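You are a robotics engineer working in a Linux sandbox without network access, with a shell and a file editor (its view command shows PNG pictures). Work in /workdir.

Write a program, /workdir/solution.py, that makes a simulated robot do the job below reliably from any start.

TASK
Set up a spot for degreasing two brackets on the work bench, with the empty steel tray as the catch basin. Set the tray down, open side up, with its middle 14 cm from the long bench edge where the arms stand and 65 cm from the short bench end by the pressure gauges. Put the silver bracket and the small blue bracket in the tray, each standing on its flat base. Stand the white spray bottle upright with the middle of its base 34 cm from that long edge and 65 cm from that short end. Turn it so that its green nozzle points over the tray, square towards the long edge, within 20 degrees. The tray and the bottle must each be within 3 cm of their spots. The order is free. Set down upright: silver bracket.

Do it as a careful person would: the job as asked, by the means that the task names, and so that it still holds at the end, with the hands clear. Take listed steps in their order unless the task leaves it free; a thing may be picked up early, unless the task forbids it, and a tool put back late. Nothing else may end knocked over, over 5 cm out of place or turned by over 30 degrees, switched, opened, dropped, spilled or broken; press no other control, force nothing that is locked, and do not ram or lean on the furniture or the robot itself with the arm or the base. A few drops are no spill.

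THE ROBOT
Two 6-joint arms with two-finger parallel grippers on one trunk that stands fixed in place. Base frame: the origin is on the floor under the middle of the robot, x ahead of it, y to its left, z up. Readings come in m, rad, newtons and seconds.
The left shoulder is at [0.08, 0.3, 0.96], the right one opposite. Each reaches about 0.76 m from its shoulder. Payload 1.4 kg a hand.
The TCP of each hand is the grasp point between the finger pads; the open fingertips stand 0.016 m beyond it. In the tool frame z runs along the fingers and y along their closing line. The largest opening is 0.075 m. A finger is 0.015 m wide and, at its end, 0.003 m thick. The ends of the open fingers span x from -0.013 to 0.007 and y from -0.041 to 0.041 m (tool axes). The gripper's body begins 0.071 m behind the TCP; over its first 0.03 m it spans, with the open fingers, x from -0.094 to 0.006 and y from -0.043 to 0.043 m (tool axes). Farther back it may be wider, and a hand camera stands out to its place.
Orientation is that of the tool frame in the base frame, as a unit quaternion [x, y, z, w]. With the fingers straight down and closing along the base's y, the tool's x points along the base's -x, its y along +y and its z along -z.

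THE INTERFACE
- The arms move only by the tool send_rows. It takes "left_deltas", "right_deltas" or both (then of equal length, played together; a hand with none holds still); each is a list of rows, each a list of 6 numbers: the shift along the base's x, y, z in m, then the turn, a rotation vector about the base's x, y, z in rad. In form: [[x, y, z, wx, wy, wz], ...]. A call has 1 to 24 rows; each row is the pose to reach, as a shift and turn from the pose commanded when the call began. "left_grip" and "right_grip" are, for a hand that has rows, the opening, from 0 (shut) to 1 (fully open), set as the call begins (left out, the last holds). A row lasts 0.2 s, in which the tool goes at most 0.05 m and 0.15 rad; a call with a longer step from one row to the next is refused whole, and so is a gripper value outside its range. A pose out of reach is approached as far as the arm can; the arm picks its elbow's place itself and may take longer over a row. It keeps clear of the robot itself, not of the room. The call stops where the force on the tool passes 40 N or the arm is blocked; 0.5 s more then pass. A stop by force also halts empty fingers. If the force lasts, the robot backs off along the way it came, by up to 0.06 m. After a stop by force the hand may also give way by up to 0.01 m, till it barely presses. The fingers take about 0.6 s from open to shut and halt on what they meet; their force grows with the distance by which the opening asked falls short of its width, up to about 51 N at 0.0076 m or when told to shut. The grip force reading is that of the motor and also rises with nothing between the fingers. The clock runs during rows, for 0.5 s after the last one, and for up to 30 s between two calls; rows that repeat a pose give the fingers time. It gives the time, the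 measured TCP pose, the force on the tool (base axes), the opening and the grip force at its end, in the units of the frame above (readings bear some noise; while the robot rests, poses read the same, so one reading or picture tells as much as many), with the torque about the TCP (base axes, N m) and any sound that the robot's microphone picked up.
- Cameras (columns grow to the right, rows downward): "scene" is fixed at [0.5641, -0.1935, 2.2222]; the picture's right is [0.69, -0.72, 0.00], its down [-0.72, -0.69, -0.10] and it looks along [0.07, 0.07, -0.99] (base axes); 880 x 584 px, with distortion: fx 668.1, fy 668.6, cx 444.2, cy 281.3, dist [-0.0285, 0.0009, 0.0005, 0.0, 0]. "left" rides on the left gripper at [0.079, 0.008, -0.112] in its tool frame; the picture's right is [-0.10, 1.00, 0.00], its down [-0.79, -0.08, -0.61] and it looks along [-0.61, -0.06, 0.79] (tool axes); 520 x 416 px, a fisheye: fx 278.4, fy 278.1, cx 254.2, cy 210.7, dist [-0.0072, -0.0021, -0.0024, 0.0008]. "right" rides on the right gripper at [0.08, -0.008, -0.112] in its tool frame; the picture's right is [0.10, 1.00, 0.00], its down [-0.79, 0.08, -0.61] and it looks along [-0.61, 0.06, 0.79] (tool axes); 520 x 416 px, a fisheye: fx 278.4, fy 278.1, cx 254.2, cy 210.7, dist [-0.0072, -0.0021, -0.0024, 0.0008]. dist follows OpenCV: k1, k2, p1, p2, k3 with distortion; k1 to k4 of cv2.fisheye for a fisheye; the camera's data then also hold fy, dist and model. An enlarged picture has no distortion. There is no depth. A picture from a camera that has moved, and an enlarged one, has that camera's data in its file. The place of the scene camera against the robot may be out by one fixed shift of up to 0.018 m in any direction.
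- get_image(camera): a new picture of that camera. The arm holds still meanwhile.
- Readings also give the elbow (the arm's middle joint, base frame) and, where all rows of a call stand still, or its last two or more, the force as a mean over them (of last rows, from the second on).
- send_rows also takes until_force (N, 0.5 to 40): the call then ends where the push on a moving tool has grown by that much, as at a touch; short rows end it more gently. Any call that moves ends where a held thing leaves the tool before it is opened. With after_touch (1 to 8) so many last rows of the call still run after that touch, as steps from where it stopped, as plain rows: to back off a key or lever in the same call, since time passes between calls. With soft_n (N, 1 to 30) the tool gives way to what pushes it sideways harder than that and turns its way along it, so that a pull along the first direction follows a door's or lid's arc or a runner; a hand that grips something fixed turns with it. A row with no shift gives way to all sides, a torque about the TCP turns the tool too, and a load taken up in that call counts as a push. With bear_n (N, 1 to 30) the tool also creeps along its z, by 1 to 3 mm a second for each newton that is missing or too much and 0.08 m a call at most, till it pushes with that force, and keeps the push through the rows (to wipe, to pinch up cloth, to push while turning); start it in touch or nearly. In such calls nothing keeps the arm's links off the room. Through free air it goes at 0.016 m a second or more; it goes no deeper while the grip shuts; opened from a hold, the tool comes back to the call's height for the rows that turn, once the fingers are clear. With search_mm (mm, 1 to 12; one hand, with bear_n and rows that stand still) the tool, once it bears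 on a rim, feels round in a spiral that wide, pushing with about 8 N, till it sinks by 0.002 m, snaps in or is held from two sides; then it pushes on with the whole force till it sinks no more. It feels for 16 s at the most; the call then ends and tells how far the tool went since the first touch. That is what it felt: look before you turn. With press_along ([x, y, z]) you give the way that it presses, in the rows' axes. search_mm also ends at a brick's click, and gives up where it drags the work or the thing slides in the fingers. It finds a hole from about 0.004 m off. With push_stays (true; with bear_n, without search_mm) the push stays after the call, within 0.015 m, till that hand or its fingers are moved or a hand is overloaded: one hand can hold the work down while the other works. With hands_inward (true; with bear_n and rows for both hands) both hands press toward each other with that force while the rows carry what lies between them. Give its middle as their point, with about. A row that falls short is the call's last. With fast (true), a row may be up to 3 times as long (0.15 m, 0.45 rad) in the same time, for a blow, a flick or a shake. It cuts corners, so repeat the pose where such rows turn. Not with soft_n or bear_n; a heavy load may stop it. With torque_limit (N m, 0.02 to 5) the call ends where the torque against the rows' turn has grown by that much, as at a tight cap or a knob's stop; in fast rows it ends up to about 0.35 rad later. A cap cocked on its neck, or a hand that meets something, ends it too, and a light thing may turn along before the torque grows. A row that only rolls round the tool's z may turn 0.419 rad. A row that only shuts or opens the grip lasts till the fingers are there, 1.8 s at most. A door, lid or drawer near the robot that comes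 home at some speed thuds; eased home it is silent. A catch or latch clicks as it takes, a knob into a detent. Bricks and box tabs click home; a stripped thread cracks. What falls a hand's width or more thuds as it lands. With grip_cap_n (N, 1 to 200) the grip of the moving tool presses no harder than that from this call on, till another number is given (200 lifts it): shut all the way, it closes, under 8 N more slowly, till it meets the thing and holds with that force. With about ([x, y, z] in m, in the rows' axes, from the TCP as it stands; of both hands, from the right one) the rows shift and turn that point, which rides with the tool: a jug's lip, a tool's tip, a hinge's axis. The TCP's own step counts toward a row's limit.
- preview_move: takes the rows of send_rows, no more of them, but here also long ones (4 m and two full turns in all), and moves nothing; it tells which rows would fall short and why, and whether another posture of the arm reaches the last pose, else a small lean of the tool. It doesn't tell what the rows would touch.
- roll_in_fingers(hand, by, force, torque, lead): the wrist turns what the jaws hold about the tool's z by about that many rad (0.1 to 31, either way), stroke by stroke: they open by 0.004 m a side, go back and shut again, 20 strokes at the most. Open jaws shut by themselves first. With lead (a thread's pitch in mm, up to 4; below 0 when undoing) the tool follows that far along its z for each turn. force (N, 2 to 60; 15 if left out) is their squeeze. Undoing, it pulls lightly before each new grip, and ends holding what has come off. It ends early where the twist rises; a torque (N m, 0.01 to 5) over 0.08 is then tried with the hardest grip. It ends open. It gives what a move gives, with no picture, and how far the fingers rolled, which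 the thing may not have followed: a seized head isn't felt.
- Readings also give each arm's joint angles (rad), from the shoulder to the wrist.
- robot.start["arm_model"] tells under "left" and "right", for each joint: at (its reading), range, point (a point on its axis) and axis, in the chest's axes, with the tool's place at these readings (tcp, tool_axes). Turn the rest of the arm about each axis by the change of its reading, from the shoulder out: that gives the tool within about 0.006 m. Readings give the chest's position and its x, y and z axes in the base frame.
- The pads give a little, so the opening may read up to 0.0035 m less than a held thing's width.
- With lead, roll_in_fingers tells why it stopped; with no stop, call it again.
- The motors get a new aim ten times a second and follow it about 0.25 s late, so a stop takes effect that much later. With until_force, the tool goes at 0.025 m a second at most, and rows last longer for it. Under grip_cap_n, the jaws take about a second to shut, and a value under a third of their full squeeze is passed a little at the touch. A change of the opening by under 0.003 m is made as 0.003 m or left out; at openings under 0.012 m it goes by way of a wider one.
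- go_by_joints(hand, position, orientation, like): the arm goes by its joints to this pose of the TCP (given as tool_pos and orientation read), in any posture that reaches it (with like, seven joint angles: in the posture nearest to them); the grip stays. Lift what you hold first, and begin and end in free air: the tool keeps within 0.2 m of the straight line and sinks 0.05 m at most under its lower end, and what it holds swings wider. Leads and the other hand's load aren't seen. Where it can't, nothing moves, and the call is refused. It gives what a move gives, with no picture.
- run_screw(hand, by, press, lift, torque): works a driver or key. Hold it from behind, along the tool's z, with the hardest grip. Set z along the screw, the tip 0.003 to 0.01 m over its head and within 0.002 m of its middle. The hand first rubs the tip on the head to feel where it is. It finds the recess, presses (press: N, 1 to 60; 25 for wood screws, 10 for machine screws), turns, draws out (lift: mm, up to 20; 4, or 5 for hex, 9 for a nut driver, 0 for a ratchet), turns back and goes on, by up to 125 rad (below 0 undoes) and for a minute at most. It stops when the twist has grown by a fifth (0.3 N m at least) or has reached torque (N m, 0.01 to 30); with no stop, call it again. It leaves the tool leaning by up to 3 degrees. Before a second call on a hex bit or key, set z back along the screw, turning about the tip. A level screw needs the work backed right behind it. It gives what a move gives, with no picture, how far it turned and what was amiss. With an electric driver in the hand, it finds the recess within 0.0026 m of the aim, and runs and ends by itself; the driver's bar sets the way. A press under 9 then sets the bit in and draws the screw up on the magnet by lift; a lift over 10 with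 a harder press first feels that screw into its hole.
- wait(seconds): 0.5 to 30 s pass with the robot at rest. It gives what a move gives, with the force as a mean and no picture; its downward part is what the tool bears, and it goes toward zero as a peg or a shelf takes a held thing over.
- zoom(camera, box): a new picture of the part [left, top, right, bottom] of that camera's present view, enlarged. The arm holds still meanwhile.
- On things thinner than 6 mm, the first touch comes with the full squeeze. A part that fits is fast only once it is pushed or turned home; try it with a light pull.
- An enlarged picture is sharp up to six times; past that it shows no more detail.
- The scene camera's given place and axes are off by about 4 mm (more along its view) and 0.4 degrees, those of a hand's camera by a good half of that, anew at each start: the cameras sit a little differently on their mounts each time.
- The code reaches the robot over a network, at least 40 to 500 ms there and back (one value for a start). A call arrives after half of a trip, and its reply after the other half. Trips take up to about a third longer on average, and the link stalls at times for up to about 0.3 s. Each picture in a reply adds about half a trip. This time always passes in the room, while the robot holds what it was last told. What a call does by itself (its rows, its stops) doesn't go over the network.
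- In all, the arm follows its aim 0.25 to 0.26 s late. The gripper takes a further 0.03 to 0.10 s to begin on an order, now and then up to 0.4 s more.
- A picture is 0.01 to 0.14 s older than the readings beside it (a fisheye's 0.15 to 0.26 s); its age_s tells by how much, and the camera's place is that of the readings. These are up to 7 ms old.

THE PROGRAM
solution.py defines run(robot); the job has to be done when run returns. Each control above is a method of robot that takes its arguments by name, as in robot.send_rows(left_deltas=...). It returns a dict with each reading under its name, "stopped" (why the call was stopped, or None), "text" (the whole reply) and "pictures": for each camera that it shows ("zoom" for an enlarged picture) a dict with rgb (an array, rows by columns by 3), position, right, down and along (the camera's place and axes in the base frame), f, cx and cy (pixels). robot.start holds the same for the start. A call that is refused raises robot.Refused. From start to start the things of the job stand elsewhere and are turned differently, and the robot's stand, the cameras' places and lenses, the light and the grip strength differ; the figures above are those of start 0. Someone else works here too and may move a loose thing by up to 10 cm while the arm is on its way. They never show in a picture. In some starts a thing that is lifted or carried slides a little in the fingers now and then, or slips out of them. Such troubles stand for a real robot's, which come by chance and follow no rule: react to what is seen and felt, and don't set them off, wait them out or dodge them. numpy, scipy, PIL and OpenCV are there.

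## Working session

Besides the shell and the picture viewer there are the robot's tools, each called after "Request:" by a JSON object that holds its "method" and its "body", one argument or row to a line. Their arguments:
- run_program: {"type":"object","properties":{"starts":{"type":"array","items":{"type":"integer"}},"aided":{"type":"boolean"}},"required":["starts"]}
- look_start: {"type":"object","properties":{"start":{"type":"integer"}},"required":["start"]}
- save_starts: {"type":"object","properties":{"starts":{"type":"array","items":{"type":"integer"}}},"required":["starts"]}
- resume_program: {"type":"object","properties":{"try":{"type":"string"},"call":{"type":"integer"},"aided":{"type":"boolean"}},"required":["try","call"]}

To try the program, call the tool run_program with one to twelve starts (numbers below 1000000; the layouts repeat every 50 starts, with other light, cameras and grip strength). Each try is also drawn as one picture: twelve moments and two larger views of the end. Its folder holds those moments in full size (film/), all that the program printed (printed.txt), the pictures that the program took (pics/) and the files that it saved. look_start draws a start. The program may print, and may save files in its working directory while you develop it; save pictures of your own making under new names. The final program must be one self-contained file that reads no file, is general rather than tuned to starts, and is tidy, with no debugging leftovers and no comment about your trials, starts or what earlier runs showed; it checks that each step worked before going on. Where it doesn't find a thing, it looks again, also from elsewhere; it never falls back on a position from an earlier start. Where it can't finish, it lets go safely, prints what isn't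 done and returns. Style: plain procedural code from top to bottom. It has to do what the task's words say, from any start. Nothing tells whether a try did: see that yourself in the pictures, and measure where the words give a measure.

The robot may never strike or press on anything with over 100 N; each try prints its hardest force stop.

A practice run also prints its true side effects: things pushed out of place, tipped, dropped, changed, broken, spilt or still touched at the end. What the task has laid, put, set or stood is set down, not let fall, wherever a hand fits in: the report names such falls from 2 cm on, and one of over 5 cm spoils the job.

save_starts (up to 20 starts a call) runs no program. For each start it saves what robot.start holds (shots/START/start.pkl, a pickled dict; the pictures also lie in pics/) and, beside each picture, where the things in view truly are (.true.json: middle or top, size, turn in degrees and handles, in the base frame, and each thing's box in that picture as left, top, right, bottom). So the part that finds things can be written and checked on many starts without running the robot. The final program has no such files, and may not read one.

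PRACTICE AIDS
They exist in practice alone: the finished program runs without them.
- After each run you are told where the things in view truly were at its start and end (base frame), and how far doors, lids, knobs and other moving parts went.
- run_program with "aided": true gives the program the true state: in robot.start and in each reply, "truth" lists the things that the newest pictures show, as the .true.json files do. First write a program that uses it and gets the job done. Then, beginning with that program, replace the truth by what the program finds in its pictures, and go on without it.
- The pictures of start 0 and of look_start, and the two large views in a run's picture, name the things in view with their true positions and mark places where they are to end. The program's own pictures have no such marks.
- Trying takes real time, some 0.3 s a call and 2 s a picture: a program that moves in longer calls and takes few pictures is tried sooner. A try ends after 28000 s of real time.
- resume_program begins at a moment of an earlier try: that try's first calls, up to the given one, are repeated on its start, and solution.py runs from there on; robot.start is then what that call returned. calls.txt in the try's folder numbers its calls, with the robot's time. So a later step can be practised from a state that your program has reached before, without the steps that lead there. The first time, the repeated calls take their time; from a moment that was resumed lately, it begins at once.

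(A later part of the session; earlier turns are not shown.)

```bash
cd /workdir/dev; cat src/20_vision.py
```

```text
# ---------------------------------------------------------------- pictures

def project(view, points):
    offset = (points - view["position"]).astype(np.float32)
    x, y, z = (offset @ np.asarray(view[axis], np.float32) for axis in ("right", "down", "along"))
    k = view.get("dist")
    if view.get("model") == "fisheye":
        radius = np.hypot(x, y) + 1e-9
        angle = np.arctan2(radius, z)
        scale = angle * np.polyval([k[3], k[2], k[1], k[0], 1], np.minimum(angle, 1.4) ** 2) / radius
        x, y = x * scale, y * scale
    else:
        x, y = x / np.maximum(z, 1e-3), y / np.maximum(z, 1e-3)
        if k is not None:
            r2 = np.minimum(x * x + y * y, 4)
            scale = 1 + r2 * (k[0] + r2 * (k[1] + r2 * k[4]))
            x, y = (x * scale + 2 * k[2] * x * y + k[3] * (r2 + 2 * x * x),
                    y * scale + 2 * k[3] * x * y + k[2] * (r2 + 2 * y * y))
    return np.stack([view["f"] * x + view["cx"], view.get("fy", view["f"]) * y + view["cy"]], -1)


def pixel_index(image, pixels):
    rows, columns = image.shape[-2:]
    return (np.clip(pixels[..., 1] + 0.5, 0, rows - 1).astype(int), np.clip(pixels[..., 0] + 0.5, 0, columns - 1).astype(int))


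def at(image, pixels):
    return image[pixel_index(image, pixels)]


def analyse(picture):
    """A picture with maps of how its colours differ from the bench's, its gradients and what it can show."""
    view = dict(picture)
    log = np.log(cv2.GaussianBlur(picture["rgb"].astype(np.float32), (0, 0), 0.7) + 8)
    yellow, red, light = (log[..., 0] + log[..., 1]) / 2 - log[..., 2], log[..., 0] - log[..., 1], log[..., 1]
    bench = (yellow > 0.4) & (abs(red) < 0.35) & (light > np.log(70))
    if bench.sum() < 200:
        bench = yellow >= np.percentile(yellow, 90)
    bench_yellow, bench_red, bench_light = (np.median(channel[bench]) for channel in (yellow, red, light))
    grey = ramp(yellow / max(bench_yellow, 0.4), 0.8, 0.5)
    dark = ramp(light - bench_light, -0.8, -1.2)
    view["light"] = light
    view["blue"] = ramp(yellow, -0.05, -0.4)
    view["green"] = ramp(bench_red - red, 0.15, 0.35) * ramp(yellow, 0.0, 0.2)
    view["pale"] = grey * (1 - dark) * (1 - view["blue"]) * (1 - view["green"])
    view["thing"] = np.maximum.reduce([grey, dark, ramp(abs(bench_red - red), 0.15, 0.35)])
    view["bench"] = (1 - view["thing"]) * ramp(light - bench_light, -0.75, -0.55)
    view["gradients"] = [[cv2.Sobel(channel, cv2.CV_32F, dx, 1 - dx) / 8 for dx in (1, 0)]
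                         for channel in (light, 1.5 * yellow, red)]
    view["open"] = np.zeros(light.shape, np.uint8)
    view["open"][2:-2, 2:-2] = 1
    return view


def cover(view, parts, border):
    """Mark what lies behind these convex parts as hidden."""
    for corners in parts:
        between = (corners[:, None] + corners[None]).reshape(-1, 3) / 2
        outline = cv2.convexHull(np.clip(project(view, between), -5000, 5000).round().astype(np.int32))
        cv2.fillConvexPoly(view["open"], outline, 0)
        cv2.polylines(view["open"], [outline], True, 0, 2 * border + 1)


def cover_thing(view, name, place):
    cover(view, [apply(place, part) for part in SHAPES[name]["parts"]], 2)


def visible_edges(shape, place, view):
    """Edge points of a shape that the camera can see, and the edges' normals in the picture."""
    eye = apply(np.linalg.inv(place), view["position"][None])[0]
    points, faces = shape["points"], shape["faces"]
    facing = np.einsum("nfk,nk->nf", faces, eye - points) > 0
    sharp = np.einsum("nk,nk->n", faces[:, 0], faces[:, 1]) < 0.6
    keep = np.flatnonzero((facing[:, 0] != facing[:, 1]) | (sharp & facing[:, 0]))
    for planes in shape["planes"]:
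        rays = eye - points[keep]
        rays /= np.linalg.norm(rays, axis=1, keepdims=True)
        rate = rays @ planes[:, :3].T
        depth = -(points[keep] @ planes[:, :3].T + planes[:, 3]) / np.where(abs(rate) < 1e-9, 1e-9, rate)
        enters, leaves = np.where(rate < 0, depth, 0).max(1), np.where(rate >= 0, depth, np.inf).min(1)
        keep = keep[leaves - enters < 0.001]
    step = 0.002 * shape["tangents"][keep]
    along = project(view, apply(place, points[keep] + step)) - project(view, apply(place, points[keep] - step))
    length = np.linalg.norm(along, axis=1)
    long_enough = length > 0.3 * np.median(length)
    normals = along[:, ::-1] * (1, -1) / np.maximum(length, 1e-9)[:, None]
    return points[keep][long_enough], normals[long_enough]


def edge_strength(gradients, normal_x, normal_y):
    """From 0 to 1: how clearly an edge runs across the given normal."""
    across = np.sqrt(sum((gx * normal_x + gy * normal_y) ** 2 for gx, gy in gradients))
    along = np.sqrt(sum((gx * normal_y - gy * normal_x) ** 2 for gx, gy in gradients))
    strength = np.maximum(across - along, 0)
    return strength / (strength + 0.04)


def edge_profiles(view, pixels, normals, reach):
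    offsets = np.arange(-reach, reach + 0.1, 0.5)
    samples = pixels[:, None] + offsets[:, None] * normals[:, None]
    where = [samples[..., 1], samples[..., 0]]
    gradients = [[map_coordinates(g, where, order=1) for g in pair] for pair in view["gradients"]]
    return offsets, edge_strength(gradients, normals[:, :1], normals[:, 1:]) * at(view["open"], samples)


def colour_score(shape, places, view):
    score = 0
    for points, colour, weight in shape["probes"]:
        pixels = project(view, apply(places, points))
        score = score + weight * np.where(at(view["open"], pixels), at(view[colour], pixels), 0.4).mean(-1)
    return score


def hole_score(shape, place, view):
    """From 0 to 1: whether all of a shape's holes show as dark spots."""
    if "holes" not in shape:
        return 0.0
    inner, outer = (at(view["light"], project(view, apply(place, shape["holes"][:, None] + oval(radius, radius, 0, 2, 8))))
                    for radius in (0.001, 0.0055))
    return ramp(np.percentile(outer, 25, axis=1) - np.median(inner, axis=1), 0.1, 0.5).min()


def fit_edges(shape, place, view, pivot, slack, reaches):
    """Move a shape until its edges lie on the picture's.

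    It turns about the pivot; slack is how far it may be expected to shift and turn, per axis.
    Returns the place, the mean strength of its edges there and the share of them in view.
    """
    def moved(change):
        return pose(pivot + change[..., :3], change[..., 3:]) @ pose(-pivot) @ place

    change = np.zeros(6)
    for reach in reaches:
        points, normals = visible_edges(shape, moved(change), view)
        pixels = project(view, apply(moved(change + 1e-3 * np.vstack([np.zeros(6), np.eye(6)])), points))
        slope = np.einsum("ink,nk->ni", pixels[1:] - pixels[0], normals) / 1e-3
        offsets, strength = edge_profiles(view, pixels[0], normals, reach)
        best = (strength * np.exp(-0.4 * (offsets / reach) ** 2)).argmax(1)
        error, trust = offsets[best], strength[np.arange(len(best)), best] ** 2
        step = np.zeros(6)
        for _ in range(4):
            weight = 0.15 * trust / (1 + ((error - slope @ step) / (0.5 + 0.25 * reach)) ** 2) / (0.5 + 0.1 * reach) ** 2
            step = np.linalg.solve(slope.T @ (weight[:, None] * slope) + np.diag(slack ** -2.0),
                                   slope.T @ (weight * error) - change / slack ** 2)
        change += step
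    points, normals = visible_edges(shape, moved(change), view)
    pixels = project(view, apply(moved(change), points))
    shown = at(view["open"], pixels) > 0
    strength = edge_profiles(view, pixels, normals, 1.0)[1].max(1)
    return moved(change), strength[shown].sum() / max(shown.sum(), 1), shown.mean()


def best_distinct(shape, spots, scores, count):
    """The best rows of spots (x, y, yaw) that are not mere neighbours of a better one."""
    scores, chosen = scores.copy(), []
    while len(chosen) < count and len(scores) and scores.max() > -np.inf:
        spot = spots[scores.argmax()]
        chosen.append(spot)
        near = np.hypot(*(spots[:, :2] - spot[:2]).T) < 2.6 * shape["step"]
        scores[near & (abs(wrap(spots[:, 2] - spot[2], shape["period"])) < 0.4)] = -np.inf
    return chosen


def search_near(name, view, guess, radius, yaw_range, pivot, slack):
    """Find a thing within a radius of a guess. Returns its place and a quality from 0 to 1."""
    shape = SHAPES[name]
    centre = guess[:3, 3]
    step = max(0.6 * shape["step"], radius / 22)
    step_px = step * view["f"] / np.linalg.norm(centre - view["position"])
    angles = np.arange(8) * np.pi / 8
    spread = np.ones((2 * int(0.5 * step_px + 0.5) + 1,) * 2, np.uint8)
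    edges = np.array([cv2.blur(cv2.dilate(edge_strength(view["gradients"], np.cos(a), np.sin(a)).astype(np.float32),
                                          spread), spread.shape) for a in angles])
    edges[:, view["open"] == 0] = 0.25
    axis = np.arange(-int(radius / step), int(radius / step) + 1) * step
    shifts = grid(axis, axis, (0,))
    shifts = shifts[np.linalg.norm(shifts, axis=1) <= radius]
    turns = np.arange(-min(yaw_range, shape["period"] / 2), min(yaw_range, shape["period"] / 2), 0.11)
    spots, scores = [], []
    for turn in turns:
        turned = guess @ pose(turn=(0, 0, turn))
        points, normals = visible_edges(shape, turned, view)
        bins = np.round(np.arctan2(normals[:, 1], normals[:, 0]) * 8 / np.pi).astype(int) % 8
        places = pose(shifts) @ turned
        pixels = project(view, apply(places, points[::2]))
        scores.append(edges[(bins[::2],) + pixel_index(edges, pixels)].mean(1) + 0.3 * colour_score(shape, places, view))
        spots.append(shifts + (0, 0, turn))
    best, best_quality = guess, 0.0
    reaches = np.maximum(np.array([2.5, 2, 1.5, 1.2, 1, 0.7, 0.5, 0.3]) * step_px, 2).round()
    for x, y, turn in best_distinct(shape, np.vstack(spots), np.concatenate(scores), 4):
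        start = pose((x, y, 0)) @ guess @ pose(turn=(0, 0, turn))
        place, strength, shown = fit_edges(shape, start, view, pivot, slack, reaches)
        looks = max(colour_score(shape, place, view), hole_score(shape, place, view))
        quality = (0.7 * strength + 0.3 * looks) * ramp(shown, 0.1, 0.4)
        if quality > best_quality:
            best, best_quality = place, float(quality)
    return best, best_quality


def search_bench(name, view, bench):
    """The likeliest places of a thing on the near part of the bench, judged by colour."""
    shape = SHAPES[name]
    step = 1.25 * shape["step"]
    spots = apply(bench, grid(np.arange(0, 0.56, step), np.arange(0.1, BENCH_LENGTH - 0.05, step), (0,)))
    points, colour, _ = shape["probes"][0]
    pixels = project(view, spots + (0, 0, points[0, 2]))
    around = cv2.dilate(view[colour], np.ones((3, 3), np.uint8))
    spots = spots[(at(around, pixels) > 0.4) & (at(view["open"], pixels) > 0), :2]
    yaws = np.arange(0, shape["period"], 0.17)
    scores = [colour_score(shape, standing(*spots.T, yaw), view) for yaw in yaws]
    spots = np.vstack([np.c_[spots, np.full(len(spots), yaw)] for yaw in yaws])
    found = []
    for spot in best_distinct(shape, spots, np.concatenate(scores), 8):
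        start = standing(*spot)
        place, strength, _ = fit_edges(shape, start, view, start[:3, 3], ON_BENCH, (3, 2, 2))
        found.append((colour_score(shape, place, view) + 0.5 * strength, place))
    return [place for _, place in sorted(found, key=lambda pair: -pair[0])]


ON_BENCH = np.array([0.03, 0.03, 1e-4, 1e-3, 1e-3, 0.5])


def from_above(view, image, origin, size, cell):
    """An image redrawn on a level grid at bench height; rows run along the origin's x."""
    x, y = np.arange(0, size[0], cell), np.arange(0, size[1], cell)
    pixels = project(view, apply(origin, grid(x, y, (0,)))).reshape(len(x), len(y), 2).astype(np.float32)
    return cv2.remap(image, pixels[..., 0], pixels[..., 1], cv2.INTER_LINEAR)


def find_bench(view):
    """The bench's corner between the long edge and the gauge end, and the scene camera's error.

    The known size of the bench tells how high and how tilted the camera really is.
    """
    cell, origin, size = 0.004, standing(0.1, -1.6, 0), (1.7, 3.2)
    seen = from_above(view, view["open"].astype(np.float32), origin, size, cell) > 0.99
    top = ((from_above(view, view["bench"], origin, size, cell) > 0.5) & seen).astype(np.uint8)
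    count, labels, stats, _ = cv2.connectedComponentsWithStats(cv2.morphologyEx(top, cv2.MORPH_OPEN, np.ones((3, 3))))
    if count < 2:
        return None
    top = (labels == 1 + stats[1:, cv2.CC_STAT_AREA].argmax()).astype(np.float32)
    soft = cv2.GaussianBlur(top, (0, 0), 2)
    rim = (top > cv2.erode(top, np.ones((3, 3)))) & (cv2.erode(seen.astype(np.uint8), np.ones((9, 9))) > 0)
    points = np.argwhere(rim) * cell + origin[:2, 3]
    inward = np.stack([cv2.Sobel(soft, cv2.CV_32F, dx, 1 - dx)[rim] for dx in (0, 1)], -1)
    inward /= np.linalg.norm(inward, axis=1, keepdims=True) + 1e-9
    inside = np.argwhere(top > 0) * cell + origin[:2, 3]

    def border(heading):
        """Where the bench begins along a heading, and over what length that border shows."""
        way = np.array([np.cos(heading), np.sin(heading)])
        first = np.percentile(inside @ way, 0.1)
        offsets = (points @ way)[inward @ way > 0.95]
        support = [(np.sum(abs(offsets - offset) < 0.005) * cell, offset) for offset in first + np.arange(-0.02, 0.03, 0.002)]
        return max(support)

    yaw = max(np.arange(-0.3, 0.3, 0.005), key=lambda heading: border(heading)[0])
    (edge_length, edge), (end_length, end), (far_length, far_end) = (border(yaw + turn) for turn in (0, np.pi / 2, -np.pi / 2))
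    if edge_length < 0.2:
        return None
    end_seen = end_length > 0.15
    if not end_seen:
        end = -far_end - BENCH_LENGTH if far_length > 0.1 else (end - far_end - BENCH_LENGTH) / 2
    rough = standing(0, 0, yaw) @ pose((edge, end, 0))
    slack = np.array([0.05, 0.05, 0.012, 0.007, 0.007, 0.05])
    shape = BENCH_SHAPE if end_seen or far_length > 0.1 else LONG_EDGES
    seen_at = fit_edges(shape, rough, view, view["position"], slack, (12, 10, 8, 6, 4, 3, 2, 2))[0]
    middle = np.array([[0.2, 0.85, 0]])
    level = standing(0, 0, yaw_of(seen_at))
    level[:2, 3] = (apply(seen_at, middle) - apply(level, middle))[0, :2]
    return level, level @ np.linalg.inv(seen_at), end_seen


def corrected(picture, correction):
    """A picture whose camera is moved by a rigid correction."""
    picture = dict(picture, position=apply(correction, np.asarray(picture["position"])[None])[0])
    for axis in ("right", "down", "along"):
        picture[axis] = correction[:3, :3] @ picture[axis]
    return picture
```

```bash
cd /workdir/dev; cat src/30_arm.py src/40_plan.py
```

```text
# ---------------------------------------------------------------- the arms and the room they need

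# Joints are heading, shoulder, elbow bend, wrist pitch, wrist yaw and roll.
UPPER_ARM, FOREARM, FOREARM_KINK, WRIST_LINK = 0.264, 0.2522, 0.2402, 0.074
WRIST_TO_TCP = np.array([0.0441, 0, 0.1663])
LINK_TO_TOOL = pose(turn=(0, np.pi / 2, 0))
JOINT_LOW = np.array([-1.5, -1.45, -9.0, -1.536, -1.536, -2.059])
JOINT_HIGH = np.array([1.5, 2.05, 2.8, 1.536, 1.536, 2.059])
CAMERA = np.array([0.079, 0, -0.112])


def arm_base(hand):
    return np.array([0.06, 0.3 if hand == "left" else -0.3, 0.96])


def arm_frames(hand, joints):
    """Poses of the elbow, the wrist and the tool."""
    heading, shoulder, bend, pitch, yaw, roll = np.moveaxis(joints, -1, 0)
    elbow = (pose(arm_base(hand), vector(0, 0, heading)) @ pose((0.02, 0, 0), vector(0, shoulder, 0))
             @ pose((0, 0, UPPER_ARM), vector(0, bend, 0)))
    wrist = elbow @ pose((0, 0, FOREARM), vector(0, FOREARM_KINK - np.pi / 2 + pitch, 0))
    tool = wrist @ pose((WRIST_LINK, 0, 0), vector(0, 0, yaw)) @ pose(turn=vector(roll, 0, 0))
    return elbow, wrist, tool @ LINK_TO_TOOL @ pose(WRIST_TO_TCP)


def solve_arm(hand, tools):
    """Joints for tool poses, and the strain there: 0 when easy, infinite when out of reach."""
    centre = tools[..., :3, 3] - tools[..., :3, :3] @ WRIST_TO_TCP - arm_base(hand)
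    heading = np.arctan2(centre[..., 1], centre[..., 0])
    link = pose(turn=vector(0, 0, -heading)) @ tools @ LINK_TO_TOOL.T
    dip = np.arctan2(-link[..., 2, 0], link[..., 0, 0])
    out = np.hypot(centre[..., 0], centre[..., 1]) - 0.02 - WRIST_LINK * np.cos(dip)
    up = centre[..., 2] + WRIST_LINK * np.sin(dip)
    span = np.hypot(out, up)
    bend = np.arccos(np.clip((span ** 2 - UPPER_ARM ** 2 - FOREARM ** 2) / (2 * UPPER_ARM * FOREARM), -1, 1))
    shoulder = np.arctan2(out, up) - np.arctan2(FOREARM * np.sin(bend), UPPER_ARM + FOREARM * np.cos(bend))
    joints = np.stack([heading, shoulder, bend, wrap(dip - shoulder - bend - FOREARM_KINK + np.pi / 2),
                       np.arcsin(np.clip(link[..., 1, 0], -1, 1)), np.arctan2(-link[..., 1, 2], link[..., 1, 1])], -1)
    spare_turn = np.minimum(joints - JOINT_LOW, JOINT_HIGH - joints)
    spare_reach = UPPER_ARM + FOREARM - span
    strain = (2 * (ramp(spare_turn, 0.3, 0) ** 2).sum(-1) + 3 * ramp(spare_reach, 0.035, 0) ** 2
              + 2 * ramp(abs(joints[..., 4]), 0.7, 1.4) ** 2)
    return joints, np.where((spare_turn.min(-1) > 0.04) & (spare_reach > 0.003) & (abs(joints[..., 4]) < 1.35), strain, np.inf)


def hand_balls(opening):
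    """Balls (x, y, z, radius) in the tool frame that fill the hand."""
    balls = []
    for z, back, thick in ((0.014, -0.013, 0.003), (0.004, -0.018, 0.006), (-0.008, -0.024, 0.011), (-0.022, -0.032, 0.016),
                           (-0.04, -0.045, 0.022), (-0.06, -0.075, 0.03)):
        for x in np.linspace(back + thick / 2, 0.007 - thick / 2, 3):
            balls += [(x, side * (opening + thick) / 2, z, thick / 2) for side in (-1, 1)]
    wide = max(0.028, opening / 2 + 0.022)
    balls += [(x, y, -0.087, 0.016) for x in (-0.079, -0.044, -0.009) for y in np.linspace(-wide, wide, 5)]
    balls += [(-0.044, 0, z, 0.036) for z in (-0.125, -0.166)]
    balls += [(*CAMERA, 0.016), (0.05, 0, -0.123, 0.008), (0.02, 0, -0.134, 0.008)]
    return np.array(balls)


def arm_balls(hand, tools, opening):
    """Centres and radii of balls that fill the hand, the wrist and the forearm."""
    balls = hand_balls(opening)
    elbow, wrist, _ = arm_frames(hand, solve_arm(hand, tools)[0])
    centres = [apply(tools, balls[:, :3]), apply(wrist, np.array([(0, 0, 0), (WRIST_LINK, 0, 0.06)])),
               apply(elbow, vector(0, 0, np.linspace(0, 0.2, 4)))]
    return np.concatenate(centres, -2), np.r_[balls[:, 3], np.full(6, 0.042)]


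def thing_balls(name):
    """Points along the edges of a thing's boxes."""
    points = []
    for low, high in SHAPES[name]["boxes"]:
        x, y = (np.linspace(a, b, int((b - a) / 0.025) + 2) for a, b in zip(low[:2], high[:2]))
        points.append(block(x, y, (low[2], high[2])))
    return np.vstack(points)


def box_gap(points, low, high):
    beyond = np.maximum(np.subtract(low, points), points - high)
    return np.linalg.norm(np.maximum(beyond, 0), axis=-1) + np.minimum(beyond.max(-1), 0)


def gap_to_things(world, centres, radii, ignore):
    """Per ball: the distance to the job's things and to whatever else is on the bench."""
    local = apply(np.linalg.inv(world["bench"]), centres)
    gaps = np.full(centres.shape[:-1], 0.1)
    for height, distances in world["clutter"]:
        level = at(distances, local[..., 1::-1] / CLUTTER_CELL + CLUTTER_BORDER)
        above = local[..., 2] - height
        gaps = np.minimum(gaps, np.where(above > 0, np.hypot(np.maximum(level, 0), above), level) - radii)
    for name, place in world["places"].items():
        if name in ignore:
            continue
        local = apply(np.linalg.inv(place), centres)
        near = (np.hypot(local[..., 0], local[..., 1]) < SHAPES[name]["radius"] + 0.1) & (local[..., 2] < SHAPES[name]["height"] + 0.1)
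        gap = np.min([box_gap(local[near], low, high) for low, high in SHAPES[name]["boxes"]], 0)
        gaps[near] = np.minimum(gaps[near], gap - np.broadcast_to(radii, near.shape)[near])
    return gaps


def arm_gap(world, hand, tools, opening, ignore=()):
    """The least distance from an arm to anything. The fingertips may come close to the bench."""
    centres, radii = arm_balls(hand, tools, opening)
    gaps = gap_to_things(world, centres, radii, ignore)
    bench = box_gap(apply(np.linalg.inv(world["bench"]), centres), (0, 0, -1), (BENCH_DEPTH, BENCH_LENGTH, 0))
    trunk = np.minimum(box_gap(centres, (-0.3, -0.48, 0), (0.14, 0.48, 0.92)),
                       box_gap(centres, arm_base(hand) - (0.05, 0.05, 0.1), arm_base(hand) + (0.07, 0.05, 0.05)))
    fingertip = np.arange(len(radii)) < 18
    return np.minimum(gaps, np.minimum(bench + 0.014 * fingertip, trunk) - radii).min(-1)


def crowding(gap):
    """The cost of passing something at this distance."""
    return np.where(gap > -0.002, 4 * ramp(gap, 0.022, 0.002) ** 2 + 6 * ramp(gap, 0.004, -0.002), np.inf)


CLUTTER_CELL, CLUTTER_BORDER = 0.004, 25


def map_clutter(view, bench):
    """Distance maps to everything on the bench that the view leaves uncovered, as (height, map).

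    Heights can't be seen from above: small things count as low, large equipment as tall.
    """
    size = (BENCH_DEPTH, BENCH_LENGTH)
    other = from_above(view, (view["thing"] * view["open"]).astype(np.float32), bench, size, CLUTTER_CELL) > 0.3
    other[:3] = False
    other = cv2.morphologyEx(np.pad(other, CLUTTER_BORDER).astype(np.uint8), cv2.MORPH_OPEN, np.ones((2, 2)), anchor=(0, 0))
    _, labels, stats, _ = cv2.connectedComponentsWithStats(other)
    area = stats[:, cv2.CC_STAT_AREA][labels] * other * CLUTTER_CELL ** 2
    maps = []
    for height, taken in ((0.045, area > 1.5e-4), (0.33, area > 60e-4)):
        outside, inside = (cv2.distanceTransform(mask.astype(np.uint8), cv2.DIST_L2, 5) for mask in (~taken, taken))
        maps.append((height, np.minimum(outside - inside, 1000) * CLUTTER_CELL))
    return maps


# ---------------------------------------------------------------- planning

FINGERS_DOWN = pose(turn=(0, np.pi, 0))
CARRY_HEIGHTS = np.array([0.016, 0.04, 0.056, 0.075])


def leaning(heading, pitch, lean=0.0):
    """A tool pointing down, pitched towards a heading and leaned sideways."""
    return pose(turn=(0, 0, heading)) @ pose(turn=(lean, 0, 0)) @ pose(turn=(0, -pitch, 0)) @ FINGERS_DOWN


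def pinch(spot, tip_height, turn, opening):
    """A tool whose fingertips stand over a spot with their lowest corner at a height."""
    corners = apply(turn, block((-0.013, 0.007), (-opening / 2, opening / 2), (0.016,)))
    middle = apply(turn, np.array([(-0.004, 0, 0.002)]))[0]
    return pose((spot[0] - middle[0], spot[1] - middle[1], tip_height - corners[:, 2].min())) @ turn


def list_grasps(name):
    """Ways to hold a thing: the tool's pose in the thing's frame, the opening, a cost, and whether it holds square."""
    grasps = []
    if name == BOTTLE:
        for pitch, skew in grid(np.radians((88, 94, 100, 106)), np.radians((-10, 0, 10))):
            tool = pose((0.004, 0, 0.196)) @ leaning(np.pi + skew, pitch)
            grasps.append((tool, 0.075, 0.3 * abs(pitch - 1.64) + 8 * abs(skew), True))
    elif name == TRAY:
        walls = [((along, side * 0.0598), 0.0, 0.3 + 20 * abs(along)) for side in (-1, 1) for along in (-0.06, -0.03, 0, 0.03, 0.06)]
        walls += [((side * 0.0972, along), np.pi / 2, 1.5 + 30 * abs(along)) for side in (-1, 1)
                  for along in (-0.034, -0.027, -0.014, 0, 0.014, 0.027, 0.034)]
        for spot, heading, cost in walls:
            for flip, pitch, opening in grid((0, np.pi), np.radians((-24, -12, 0, 12, 24, 35, 44, 50, 54, 57)), (0.036, 0.024)):
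                tool = pinch(spot, np.interp(pitch, (0.87, 1.0), (0.007, 0.011)), leaning(heading + flip, pitch), opening)
                grasps.append((tool, opening, cost + 0.8 * (pitch - 0.2) ** 2 + 80 * (0.036 - opening), True))
    else:
        for flip, pitch, skew, lean, opening in grid((0, np.pi), np.radians((-36, -24, -12, 0, 12, 24, 35, 45, 52, 57)),
                                                     np.radians((-40, -25, -10, 0, 10, 25, 40)),
                                                     np.radians((-24, -16, -8, 0, 8, 16, 24)), (0.052, 0.068)):
            if opening < 0.06 and (abs(skew) > 0.2 or abs(lean) > 0.2):
                continue
            tool = pinch((0, 0), 0.009, leaning(flip + skew, pitch, lean), opening)
            cost = 0.8 * (pitch - 0.2) ** 2 + 5 * abs(skew) + 12 * abs(lean)
            grasps.append((tool, opening, cost, abs(skew) < 0.2 and abs(lean) < 0.2))
    tools, openings, costs, square = (np.array(column) for column in zip(*grasps))
    return {"tools": tools, "openings": openings, "costs": costs, "square": square}


GRASPS = {BOTTLE: list_grasps(BOTTLE), TRAY: list_grasps(TRAY)}
GRASPS[SILVER] = GRASPS[BLUE] = list_grasps(SILVER)
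STAND_OFFS = {BOTTLE: (0.125, 0.085, 0.04), TRAY: (0.085, 0.04), SILVER: (0.09, 0.045), BLUE: (0.09, 0.045)}
RELEASE_OPENINGS = {BOTTLE: 0.075, TRAY: 0.03, SILVER: 0.046, BLUE: 0.046}


def backed_off(tools, distance):
    return tools @ pose(vector(0, 0, -np.asarray(distance)))


def approach_lines(name, tools):
    """Tool poses along the straight way in to each grasp; the new axis comes last but two."""
    return backed_off(tools[..., None, :, :], np.linspace(0, STAND_OFFS[name][0], 5))


def reach_cost(name, hand, tools):
    """The strain of reaching a grasp along its line and of lifting from it."""
    poses = np.stack([tools, pose((0, 0, CARRY_HEIGHTS[0])) @ tools, backed_off(tools, STAND_OFFS[name][0])], -3)
    return solve_arm(hand, poses)[1] @ (0.6, 0.3, 0.1)


def pick_costs(world, name, hand):
    grasps = GRASPS[name]
    tools = world["places"][name] @ grasps["tools"]
    costs = grasps["costs"] + reach_cost(name, hand, tools)
    for opening in np.unique(grasps["openings"]):
        some = np.isfinite(costs) & (grasps["openings"] == opening)
        if some.any():
            costs[some] += crowding(arm_gap(world, hand, approach_lines(name, tools[some]), opening).min(-1))
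    return costs


def in_tray(world, name, border=0.0):
    """Whether a bracket's plate lies inside the tray's walls, with a border to spare."""
    if TRAY not in world["places"] or name not in world["places"]:
        return False
    corners = apply(np.linalg.inv(world["places"][TRAY]) @ world["places"][name], SHAPES[name]["parts"][0])
    return bool((abs(corners[:, :2]) < (0.097 - border, 0.059 - border)).all())


def riders(world, name):
    """What moves along when a thing is moved."""
    return [name] + [other for other in BRACKETS if name == TRAY and in_tray(world, other, -0.01)]


def spot_pose(world, name):
    if name == BOTTLE:
        return world["bench"] @ pose((*BOTTLE_SPOT, 0), (0, 0, np.pi))
    return world["bench"] @ pose((*TRAY_SPOT, 0), (0, 0, np.pi / 2))


def final_places(world, name):
    """The places in which a thing is done, and a cost for each."""
    if name == BOTTLE:
        short, turn = grid((0, 0.004, 0.008, 0.012, 0.016, 0.02), np.radians((-6, 0, 6))).T
        return spot_pose(world, name) @ pose(vector(short, 0, 0), vector(0, 0, turn)), 130 * short + 5 * abs(turn)
    if name == TRAY:
        turn = np.arange(24) * np.pi / 12
        return spot_pose(world, name) @ pose(turn=vector(0, 0, turn)), 6 * abs(wrap(turn, np.pi))
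    along, turn = grid((-0.052, -0.044, -0.03, 0.03, 0.044, 0.052), np.arange(24) * np.pi / 12).T
    local = pose(vector(along, 0, TRAY_FLOOR), vector(0, 0, turn))
    corners = apply(local, SHAPES[name]["parts"][0])
    room = np.minimum(((0.094, 0.057) - abs(corners[..., :2])).min((1, 2)), 2 * abs(corners[..., 0]).min(1) + 0.004)
    return world["places"][TRAY] @ local, crowding(room)


def resting_places(world, name, final):
    """Free places on the bench from which the next grasp finishes the job, and a cost for each."""
    x, y, turn = grid(np.arange(SHAPES[name]["radius"] * 0.7 + 0.03, 0.3, 0.04), np.arange(0.35, 1.35, 0.04), np.arange(12) * np.pi / 6).T
    places = world["bench"] @ pose(vector(x, y, 0), vector(0, 0, turn))
    onward = np.full(len(places), np.inf)
    grasps = GRASPS[name]
    plain = np.flatnonzero(grasps["square"] & (grasps["costs"] < grasps["costs"].min() + (0.5 if name in BRACKETS else 1.6)))
    for hand in HANDS:
        tools = grasps["tools"][plain]
        finish = (reach_cost(name, hand, final[0][:, None] @ tools) + final[1][:, None]).min(0) + grasps["costs"][plain]
        for index in np.argsort(finish)[:12]:
            onward = np.minimum(onward, finish[index] + reach_cost(name, hand, places @ tools[index]))
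    for other in (BOTTLE, TRAY):
        if other != name:
            onward[apart(places, spot_pose(world, other)) < SHAPES[name]["radius"] + SHAPES[other]["radius"] + 0.02] = np.inf
    onward[apart(places, world["places"][name]) < 0.03] += 3
    useful = np.isfinite(onward)
    return places[useful], 5 + onward[useful] + 2 * apart(places[useful], final[0][0])


def set_down_cost(world, name, hand, grasp, places):
    """The crowding met in setting a thing down at each place, opening the hand and backing off."""
    lines = approach_lines(name, places @ grasp)
    moving = riders(world, name)
    hand_gap = arm_gap(world, hand, lines, RELEASE_OPENINGS[name], moving).min(-1)
    own_gap = gap_to_things(world, apply(places, thing_balls(name)), 0.0, moving).min(-1)
    return crowding(hand_gap) + crowding(own_gap)


def plan_carry(world, name, hand, grasp, start, goal):
    """The lowest, freest way to carry a held thing from over one place to over another, or None."""
    moving = riders(world, name)
    own = thing_balls(name) - (0, 0, 0.008 if name == TRAY else 0)
    opening = 0.004 if name == TRAY else 0.03

    def gaps(places):
        return np.minimum(arm_gap(world, hand, places @ grasp, opening, moving),
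                          gap_to_things(world, apply(places, own), 0.0, moving).min(-1))

    a, b = start[:2, 3], goal[:2, 3]
    share = np.linspace(0, 1, int(np.linalg.norm(b - a) / 0.018) + 7)
    sideways = (b - a)[::-1] * (1, -1) / max(np.linalg.norm(b - a), 1e-6)
    turn = wrap(yaw_of(goal) - yaw_of(start))
    least_at_start = min(gaps(start) - 0.004, 0.006)
    best, best_cost = None, np.inf
    for aside, where, sweep in [(aside, where, sweep) for aside in (0, -0.05, 0.05, -0.1, 0.1, -0.16, 0.16)
                                for where in ((0.5, 0.15, 0.85) if aside else (0.5,))
                                for sweep in (turn, turn - np.copysign(2 * np.pi, turn))]:
        detour = 5 * abs(aside) + 0.2 * abs(sweep)
        if detour >= best_cost:
            continue
        xy = a + share[:, None] * (b - a) + np.interp(share, (0, where, 1), (0, aside, 0))[:, None] * sideways
        places = standing(xy[:, :1], xy[:, 1:], yaw_of(start) + share[:, None] * sweep, CARRY_HEIGHTS)
        strain = solve_arm(hand, places @ grasp)[1]
        if not np.isfinite(strain.min(1)).all():
            continue
        gap = gaps(places)
        least = np.minimum(least_at_start + 0.25 * np.linalg.norm(xy - a, axis=1), 0.006)[:, None]
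        costs = 0.2 * strain + np.where(gap > least, 4 * ramp(gap, 0.018, 0.002) ** 2, np.inf) + 30 * (CARRY_HEIGHTS - CARRY_HEIGHTS[0])
        level = np.pad(costs.argmin(1), 1)
        steps = np.arange(len(share))
        raised = np.maximum.reduce([level[:-2], level[1:-1], level[2:]])
        level = np.where(np.isfinite(costs[steps, raised]), raised, level[1:-1])
        cost = detour + costs[steps, level].mean() + 0.5 * costs[steps, level].max()
        if cost < best_cost:
            best, best_cost = places[steps, level], cost
    return best, best_cost


def plan_transfer(world, name, targets, is_final, avoid=()):
    """The best hand, grasp and target for one pick and set-down, or None.

    targets are places with costs. Grasps that hold a thing askew only serve to bring it nearer.
    """
    places, place_costs = targets
    grasps, start = GRASPS[name], world["places"][name]
    options = []
    for hand in HANDS:
        costs = pick_costs(world, name, hand)
        for failed in avoid:
            costs[failed["index"] % len(costs)] += 2.0 * (failed["name"] == name and failed["hand"] == hand)
        for index in np.argsort(costs)[:24]:
            if np.isfinite(costs[index]):
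                total = (costs[index] + place_costs + reach_cost(name, hand, places @ grasps["tools"][index])
                         + 0.15 * abs(wrap(yaw_of(places) - yaw_of(start))) + np.where(is_final & ~grasps["square"][index], np.inf, 0))
                options.append((total.min(), hand, index, total))
    best, best_cost, carries = None, np.inf, 0
    for least, hand, index, total in sorted(options, key=lambda option: option[0]):
        if least >= best_cost - 0.3 or (best and carries >= 6) or carries >= 16:
            break
        few = np.argsort(total)[:150]
        few = few[np.isfinite(total[few])]
        total = total[few] + set_down_cost(world, name, hand, grasps["tools"][index], places[few])
        if total.min() >= best_cost - 0.3:
            continue
        target = few[total.argmin()]
        carries += 1
        path, cost = plan_carry(world, name, hand, grasps["tools"][index], start, places[target])
        if total.min() + cost < best_cost:
            best_cost = total.min() + cost
            best = {"name": name, "hand": hand, "index": index, "grasp": grasps["tools"][index], "opening": grasps["openings"][index],
                    "target": places[target], "final": bool(is_final[target]), "cost": best_cost, "path": path}
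    return best


def plan_towards_goal(world, name, avoid):
    final = final_places(world, name)
    plan = plan_transfer(world, name, final, np.ones(len(final[0]), bool), avoid)
    if plan is None or plan["cost"] > 8:
        resting = resting_places(world, name, final)
        relay = plan_transfer(world, name, resting, np.zeros(len(resting[0]), bool), avoid) if len(resting[0]) else None
        if relay and (plan is None or relay["cost"] < plan["cost"]):
            return relay
    return plan


def without(world, names):
    return dict(world, places={name: place for name, place in world["places"].items() if name not in names})


def swept_room(world, plan):
    """Centres and radii of balls that fill the room which a plan needs."""
    ends = np.array([world["places"][plan["name"]], plan["target"]]) @ plan["grasp"]
    tools = np.vstack([*approach_lines(plan["name"], ends), plan["path"] @ plan["grasp"]])
    centres, radii = arm_balls(plan["hand"], tools, plan["opening"])
    own = apply(plan["path"], thing_balls(plan["name"])).reshape(-1, 3) - (0, 0, CARRY_HEIGHTS[0])
    return np.vstack([centres.reshape(-1, 3), own]), np.r_[np.tile(radii, len(tools)), np.zeros(len(own))]


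def plan_clearing(world, plan, others, avoid):
    """A plan that moves one of the other things out of the way of a plan, or None."""
    centres, radii = swept_room(world, plan)
    for name in others:
        alone = dict(world, places={name: world["places"][name]}, clutter=[])
        if gap_to_things(alone, centres, radii, ()).min() > 0.004:
            continue
        low = centres[:, 2] - radii < BENCH_TOP + SHAPES[name]["height"] + 0.015
        settled = dict(world, places={**world["places"], TRAY: spot_pose(world, TRAY)})
        places, costs = resting_places(world, name, final_places(settled, name))
        room = cKDTree(centres[low, :2]).query(places[:, :2, 3])[0] - SHAPES[name]["radius"]
        costs = costs + crowding(room - 0.02)
        if np.isfinite(costs).any():
            clearing = plan_transfer(world, name, (places, costs), np.zeros(len(places), bool), avoid)
            if clearing:
                return clearing
    return None


def plan_next(world, undone, failures, moves):
    """The next transfer: bottle and tray come first, and what is in their way is moved aside."""
    ready = [name for name in undone if name in world["places"] and (name not in BRACKETS or TRAY not in undone)]
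    if ready and ready[0] in BRACKETS:
        plans = [plan for plan in (plan_towards_goal(world, name, failures) for name in ready) if plan]
        return min(plans, key=lambda plan: plan["cost"], default=None)
    for name in ready:
        plan = plan_towards_goal(world, name, failures)
        if plan is None or plan["cost"] > 9 or plan["path"][:, 2, 3].max() > BENCH_TOP + 0.045:
            others = [other for other in (*BRACKETS, TRAY) if other in world["places"] and other not in riders(world, name)
                      and moves[other] < 3 and (plan is None or other in BRACKETS)]
            free = plan_towards_goal(without(world, others), name, failures)
            if free and (plan is None or free["cost"] < plan["cost"] - 1):
                plan = plan_clearing(world, free, others, failures) or plan
        if plan:
            return plan
    return None


def plan_transit(world, hand, start, goal, opening):
    """Tool poses that take the empty hand to a pose by its joints, clear of everything; or None."""
    ends = solve_arm(hand, np.array([start, goal]))[0]
    end_gaps = arm_gap(world, hand, np.array([start, goal]), opening)
    share = np.linspace(0, 1, 17)[:, None]
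    random = np.random.default_rng(0)
    best, best_cost = None, np.inf
    for spread, count in ((0, 1), (0.3, 60), (0.6, 120), (0.9, 200)):
        via = ends[0] + random.uniform(0.5 - spread / 2, 0.5 + spread / 2, (count, 6)) * (ends[1] - ends[0])
        via += spread * random.normal(size=(count, 6)) * (0.4, 0.7, 0.7, 0.7, 0.4, 0.3) - spread * np.array([0, 0.5, 0, 0, 0, 0])
        via = np.clip(via, np.maximum(JOINT_LOW + 0.1, (-9, -1.1, 0.3, -9, -1.2, -9)), np.minimum(JOINT_HIGH - 0.1, (9, 9, 9, 9, 1.2, 9)))[:, None]
        joints = np.concatenate([ends[0] + share * (via - ends[0]), via + share[1:] * (ends[1] - via)], 1)
        tools = arm_frames(hand, joints)[2]
        travel = np.cumsum(np.linalg.norm(np.diff(tools[..., :3, 3], axis=1, prepend=tools[:, :1, :3, 3]), axis=-1), 1)
        wanted = np.minimum.reduce([np.full(travel.shape, 0.04), end_gaps[0] - 0.004 + 0.2 * travel,
                                    end_gaps[1] - 0.004 + 0.2 * (travel[:, -1:] - travel)])
        lacking = np.maximum(wanted - arm_gap(world, hand, tools, opening), 0).max(1)
        costs = np.where(lacking < 0.02, 100 * lacking + travel[:, -1] + 0.1 * abs(np.diff(joints, axis=1)).sum((1, 2)), np.inf)
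        if costs.min() < best_cost:
            best, best_cost = tools[costs.argmin()], costs.min()
            if lacking[costs.argmin()] < 0.003:
                break
    return best
```

```bash
cd /workdir/dev; cat src/50_move.py src/60_look.py src/70_job.py
```

```text
# ---------------------------------------------------------------- moving

PARK = {hand: pose(arm_base(hand), (0, 0, heading)) @ pose((0.22, 0, 0.14)) @ leaning(0, np.radians(45))
        for hand, heading in zip(HANDS, (0.55, -0.55))}
FULL_OPENING = 0.075
BRISK, CAREFUL, SLOW = (0.04, 0.11, 14), (0.02, 0.08, 6), (0.012, 0.05, 8)  # shift and turn per row, rows per call


def tool_pose(world, hand):
    reading = world["reading"]
    return pose(reading[hand + "_tool_pos"], Rotation.from_quat(reading[hand + "_orientation"]).as_rotvec())


def grip_width(world, hand):
    return world["reading"][hand + "_gripper_width"]


def send(world, hand, rows, opening=None, **options):
    """Play rows with one hand. Returns why the call was stopped, or None."""
    options[hand + "_deltas"] = np.asarray(rows, float).tolist()
    if opening is not None:
        options[hand + "_grip"] = float(np.clip(opening / FULL_OPENING, 0, 1))
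    world["reading"] = world["robot"].send_rows(**options)
    return world["reading"]["stopped"]


def resample(poses, pace, gentle_ends):
    """Poses along a path, one for each row."""
    poses = np.array(poses)
    turns = Rotation.from_matrix(poses[:, :3, :3])
    lengths = np.maximum(np.linalg.norm(np.diff(poses[:, :3, 3], axis=0), axis=1) / pace[0],
                         (turns[1:] * turns[:-1].inv()).magnitude() / pace[1])
    marks = np.r_[0, np.cumsum(lengths + 1e-6)]
    speeds = np.ones(int(marks[-1]) + 1)
    if gentle_ends:
        speeds = np.r_[0.6, speeds[1:], 0.4]
    times = np.minimum(marks[-1] * np.cumsum(speeds) / speeds.sum(), marks[-1])
    return pose(vector(*(np.interp(times, marks, poses[:, axis, 3]) for axis in range(3))), Slerp(marks, turns)(times).as_rotvec())


def follow(world, hand, path, pace, opening=None):
    """Take the tool through a list of poses. Returns why it was stopped, or None.

    Each call starts from the measured pose, which makes up for the give of the joints.
    """
    poses = resample([tool_pose(world, hand), *path], pace, False)
    for leg in np.array_split(poses, -(-len(poses) // pace[2])):
        start = tool_pose(world, hand)
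        rows = [np.r_[(goal - start)[:3, 3], turn_between(start, goal)] for goal in resample([start, *leg], pace, True)]
        if len(rows) > 24:
            return "the arm has fallen behind"
        stopped = send(world, hand, rows, opening)
        if stopped:
            return stopped
    return None


def settle(world, hand, goal, tries):
    """Go straight to a pose, and go on till the tool is there. Returns why it was stopped, or None."""
    for _ in range(tries):
        stopped = follow(world, hand, [goal], SLOW)
        error = (goal - tool_pose(world, hand))[:3, 3]
        if stopped or (abs(error[2]) < 0.003 and np.linalg.norm(error) < 0.004):
            return stopped
    return None


def shift_by(world, hand, shift, opening=None):
    return send(world, hand, np.outer((0.5, 1, 1), np.r_[shift, 0, 0, 0]), opening)


def set_opening(world, hand, opening):
    return send(world, hand, np.zeros((4, 6)), opening)


def go_to(world, hand, goal, opening):
    """Take the empty hand to a pose through free air. Returns what went wrong, or None."""
    path = plan_transit(world, hand, tool_pose(world, hand), goal, opening)
    if path is None:
        return "there is no free way for the arm"
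    return follow(world, hand, path[1:], BRISK, opening)


def park(world, hand):
    """Take a hand off the bench and out of the scene camera's sight."""
    for _ in range(4):
        tool = tool_pose(world, hand)
        if np.linalg.norm(tool[:3, 3] - PARK[hand][:3, 3]) < 0.03 or not go_to(world, hand, PARK[hand], grip_width(world, hand)):
            return
        follow(world, hand, [pose((-0.015, 0, 0.05)) @ tool_pose(world, hand)], CAREFUL)


def raise_and_park(world, hand):
    """The first move, made before anything is known: up above the bench top, then back."""
    tool = tool_pose(world, hand)
    lifted = pose((0, 0, max(BENCH_TOP + 0.11 - tool[2, 3], 0))) @ tool
    ends = solve_arm(hand, np.array([lifted, PARK[hand]]))[0]
    follow(world, hand, arm_frames(hand, np.linspace(ends[0], ends[1], 12))[2], BRISK)


# ---------------------------------------------------------------- looking

FROM_HAND = np.array([0.03, 0.03, 0.006, 0.05, 0.05, 0.5])
SURE, PLAUSIBLE = 0.56, 0.45


def cover_arms(world, view):
    for hand in HANDS:
        centres, radii = arm_balls(hand, tool_pose(world, hand), grip_width(world, hand))
        sizes = radii * view["f"] / np.linalg.norm(centres - view["position"], axis=1)
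        for (u, v), size in zip(project(view, centres), sizes):
            cv2.circle(view["open"], (int(u), int(v)), int(1.2 * size) + 3, 0, -1)


def scene_view(world, picture):
    view = analyse(corrected(picture, world["correction"]))
    cover_arms(world, view)
    return view


def hand_view(world, hand):
    view = analyse(world["robot"].get_image(camera=hand)["pictures"][hand])
    fingers = [part for side in (-1, 1) for part in finger_outline(side, grip_width(world, hand))]
    cover(view, [apply(tool_pose(world, hand), part) for part in fingers], 3)
    return view


def cover_others(world, view, name):
    """Cover the things that may stand in front of a thing."""
    for other, place in world["places"].items():
        if other != name and other != TRAY:
            cover_thing(view, other, place)


def zoom_in(world, view, name, guess):
    """An enlarged picture of the scene around a guess."""
    reach = SHAPES[name]["radius"] + 0.05
    corners = project(view, guess[:3, 3] + block((-reach, reach), (0,), (0, SHAPES[name]["height"])))
    middle = (corners.min(0) + corners.max(0)) / 2
    size = np.array(view["open"].shape[::-1])
    half = min(max(np.linalg.norm(corners - middle, axis=1).max(), 40), size[1] / 2)
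    middle = np.clip(middle, half, size - half)
    box = np.r_[middle - half, middle + half].round().astype(int).tolist()
    return scene_view(world, world["robot"].zoom(camera="scene", box=box)["pictures"]["zoom"])


def resting(world, name, place):
    """A thing's place made upright, on the bench or on the tray's floor."""
    level = standing(place[0, 3], place[1, 3], yaw_of(place))
    if name in BRACKETS and in_tray(dict(world, places={**world["places"], name: level}), name, -0.01):
        level[2, 3] += TRAY_FLOOR
    return level


def find_from_above(world, view, name, expected):
    """Check the likely places of a thing in enlarged pictures. Returns its place or None."""
    best, best_quality = None, PLAUSIBLE
    tried = []
    for guess in ([] if expected is None else [expected]) + search_bench(name, view, world["bench"])[:6]:
        if any(apart(guess, other) < 0.015 for other in tried) or len(tried) > 4:
            continue
        tried.append(guess)
        guess = resting(world, name, guess)
        close = zoom_in(world, view, name, guess)
        cover_others(world, close, name)
        place, quality = search_near(name, close, guess, 0.03, np.pi if name in BRACKETS else 0.45, guess[:3, 3], ON_BENCH)
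        if quality > best_quality:
            best, best_quality = resting(world, name, place), quality
        if quality > SURE:
            break
    return best


def survey(world):
    """Find the things and everything else on the bench in the scene camera's pictures."""
    view = scene_view(world, world["robot"].get_image(camera="scene")["pictures"]["scene"])
    expected, world["places"] = world["places"], {}
    for name in (BOTTLE, TRAY, BLUE, SILVER):
        place = find_from_above(world, view, name, expected.get(name))
        if place is not None:
            world["places"][name] = place
            if name != TRAY:
                cover_thing(view, name, place)
    for name, place in world["places"].items():
        cover(view, [apply(place, part) for part in SHAPES[name]["parts"]], 4)
    world["clutter"] = map_clutter(view, world["bench"])


def locate_bench(world):
    """Find the bench in the scene camera's picture. Returns whether that worked."""
    for _ in range(3):
        found = find_bench(scene_view(world, world["robot"].get_image(camera="scene")["pictures"]["scene"]))
        if found:
            world["bench"], world["correction"], world["end_seen"] = found
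            return True
    return False


def shift_world(world, shift):
    """Move all that the scene camera has seen, so that it agrees with what a hand camera sees."""
    move = pose((shift[0], shift[1], 0))
    world["correction"] = move @ world["correction"]
    world["places"] = {name: move @ place for name, place in world["places"].items()}
    world["bench"] = move @ world["bench"]


def sight(world, hand, name, guess, radius, held=None):
    """Look for a thing with a hand camera. Its place comes with the error of the hand's reading."""
    view = hand_view(world, hand)
    tool = tool_pose(world, hand)
    if held:
        cover_thing(view, held[0], tool @ np.linalg.inv(held[1]))
    place, quality = search_near(name, view, guess, radius, 0.3, tool[:3, 3], FROM_HAND)
    return place if quality > PLAUSIBLE else None


# ---------------------------------------------------------------- picking up and setting down

HELD_WIDTHS = {BOTTLE: (0.019, 0.036), TRAY: (0.0003, 0.012), SILVER: (0.021, 0.036), BLUE: (0.021, 0.036)}


def goal_anchor(world, name):
    return world["places"][TRAY] if name in BRACKETS and TRAY in world["places"] else spot_pose(world, name)


def pick_up(world, plan):
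    """Home in on a thing and shut the fingers on it. Returns what went wrong, or None."""
    name, hand, grasp = plan["name"], plan["hand"], plan["grasp"]
    place = world["places"][name]
    stand_offs = STAND_OFFS[name]
    trouble = go_to(world, hand, backed_off(place @ grasp, stand_offs[0]), plan["opening"])
    if trouble:
        return trouble
    seen = sight(world, hand, name, place, 0.045)
    if seen is None:
        return "the hand camera doesn't see it"
    before = world["sightings"].get(name)
    world["sightings"][name] = seen
    if apart(seen, place) > 0.02 and (before is None or apart(seen, before) > 0.01):
        return "it isn't where the scene camera saw it"
    shift_world(world, seen[:3, 3] - place[:3, 3])
    for stand_off, next_off in zip(stand_offs, stand_offs[1:]):
        trouble = follow(world, hand, [backed_off(seen @ grasp, distance) for distance in (stand_off, next_off)], CAREFUL)
        if trouble:
            return trouble
        place, seen = seen, sight(world, hand, name, seen, 0.015)
        if seen is None or apart(seen, place) > 0.015:
            return "it has moved"
        shift_world(world, seen[:3, 3] - place[:3, 3])
    trouble = follow(world, hand, [backed_off(seen @ grasp, stand_offs[-1] - 0.005)], SLOW) or settle(world, hand, seen @ grasp, 3)
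    if trouble:
        return trouble
    if np.linalg.norm((seen @ grasp - tool_pose(world, hand))[:3, 3]) > 0.012:
        return "the hand doesn't get there"
    set_opening(world, hand, 0)
    if not HELD_WIDTHS[name][0] < grip_width(world, hand) < HELD_WIDTHS[name][1]:
        return "the fingers missed it"
    world["places"][name] = resting(world, name, seen)
    return None


def carry(world, plan):
    """Carry the held thing to its target and set it down by touch. Returns what went wrong, or None."""
    name, hand = plan["name"], plan["hand"]
    start = world["places"][name]
    grasp = np.linalg.inv(start) @ tool_pose(world, hand)
    target = goal_anchor(world, name) @ plan["offset"]
    path = plan["path"].copy()
    path[:, :2, 3] += np.linspace((start - path[0])[:2, 3], (target - path[-1])[:2, 3], len(path))
    trouble = settle(world, hand, path[0] @ grasp, 5) or follow(world, hand, path[1:] @ grasp, CAREFUL)
    world["places"][name] = resting(world, name, tool_pose(world, hand) @ np.linalg.inv(grasp))
    if trouble:
        return trouble
    if name in BRACKETS and plan["final"]:
        sight(world, hand, TRAY, world["places"][TRAY], 0.03, (name, grasp))
    trouble = settle(world, hand, path[-1] @ grasp, 1)
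    world["places"][name] = target
    return trouble or lower(world, hand, (target @ grasp)[2, 3])


def lower(world, hand, height):
    """Lower the held thing until it bears, which is expected at about this height of the tool."""
    idle = 0.0
    for _ in range(16):
        before = tool_pose(world, hand)[2, 3]
        step = np.clip(0.5 * (before - height), 0.007, 0.016)
        stopped = shift_by(world, hand, (0, 0, -step))
        if stopped:
            return stopped
        idle = idle + step if before - tool_pose(world, hand)[2, 3] < 0.25 * step else 0.0
        force = world["reading"][hand + "_contact_force"][2]
        if idle > 0 and (force > 8 or (idle > 0.02 and force > 4)):
            return None
    return None


def let_go(world, plan):
    """Open the fingers, back off the way the hand came and park it."""
    name, hand = plan["name"], plan["hand"]
    if grip_width(world, hand) < RELEASE_OPENINGS[name] - 0.008:
        if world["reading"][hand + "_contact_force"][2] > 3:
            shift_by(world, hand, (0, 0, 0.01))
        set_opening(world, hand, RELEASE_OPENINGS[name])
    tool = tool_pose(world, hand)
    if name in world["places"] and apart(tool, world["places"][name]) < SHAPES[name]["radius"] + 0.05:
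        lifted = pose((0, 0, 0 if name == BOTTLE else 0.022)) @ tool
        follow(world, hand, [lifted, backed_off(lifted, STAND_OFFS[name][0] - 0.03 * (name != BOTTLE))], CAREFUL)
    park(world, hand)


# ---------------------------------------------------------------- the job

def is_done(world, name):
    if name not in world["places"]:
        return False
    if name in BRACKETS:
        return in_tray(world, name)
    place, spot = world["places"][name], spot_pose(world, name)
    limit = 0.018 if world["moves"][name] < 4 else 0.026
    return apart(place, spot) < limit + 0.006 * (name == BOTTLE) and (name == TRAY or abs(wrap(yaw_of(place) - yaw_of(spot))) < np.radians(14))


def run(robot):
    world = {"robot": robot, "reading": robot.start, "correction": np.eye(4), "places": {}, "sightings": {},
             "moves": dict.fromkeys(SHAPES, 0)}
    for hand in HANDS:
        raise_and_park(world, hand)
    if not locate_bench(world):
        print("Nothing is done: the bench wasn't found.")
        return
    failures = []
    for cycle in range(MOST_CYCLES + 1):
        survey(world)
        undone = [name for name in SHAPES if not is_done(world, name)]
        if not undone or cycle == MOST_CYCLES:
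            break
        plan = plan_next(world, undone, failures, world["moves"])
        if plan is None:
            break
        plan["offset"] = np.linalg.inv(goal_anchor(world, plan["name"])) @ plan["target"]
        trouble = pick_up(world, plan) or carry(world, plan)
        let_go(world, plan)
        if trouble:
            print(f"The {plan['name']} wasn't set down as planned: {trouble}.")
            failures.append(plan)
        else:
            world["moves"][plan["name"]] += 1
    print("Not done: " + ", ".join(undone) + "." if undone else "The job is done.")


MOST_CYCLES = 12
```

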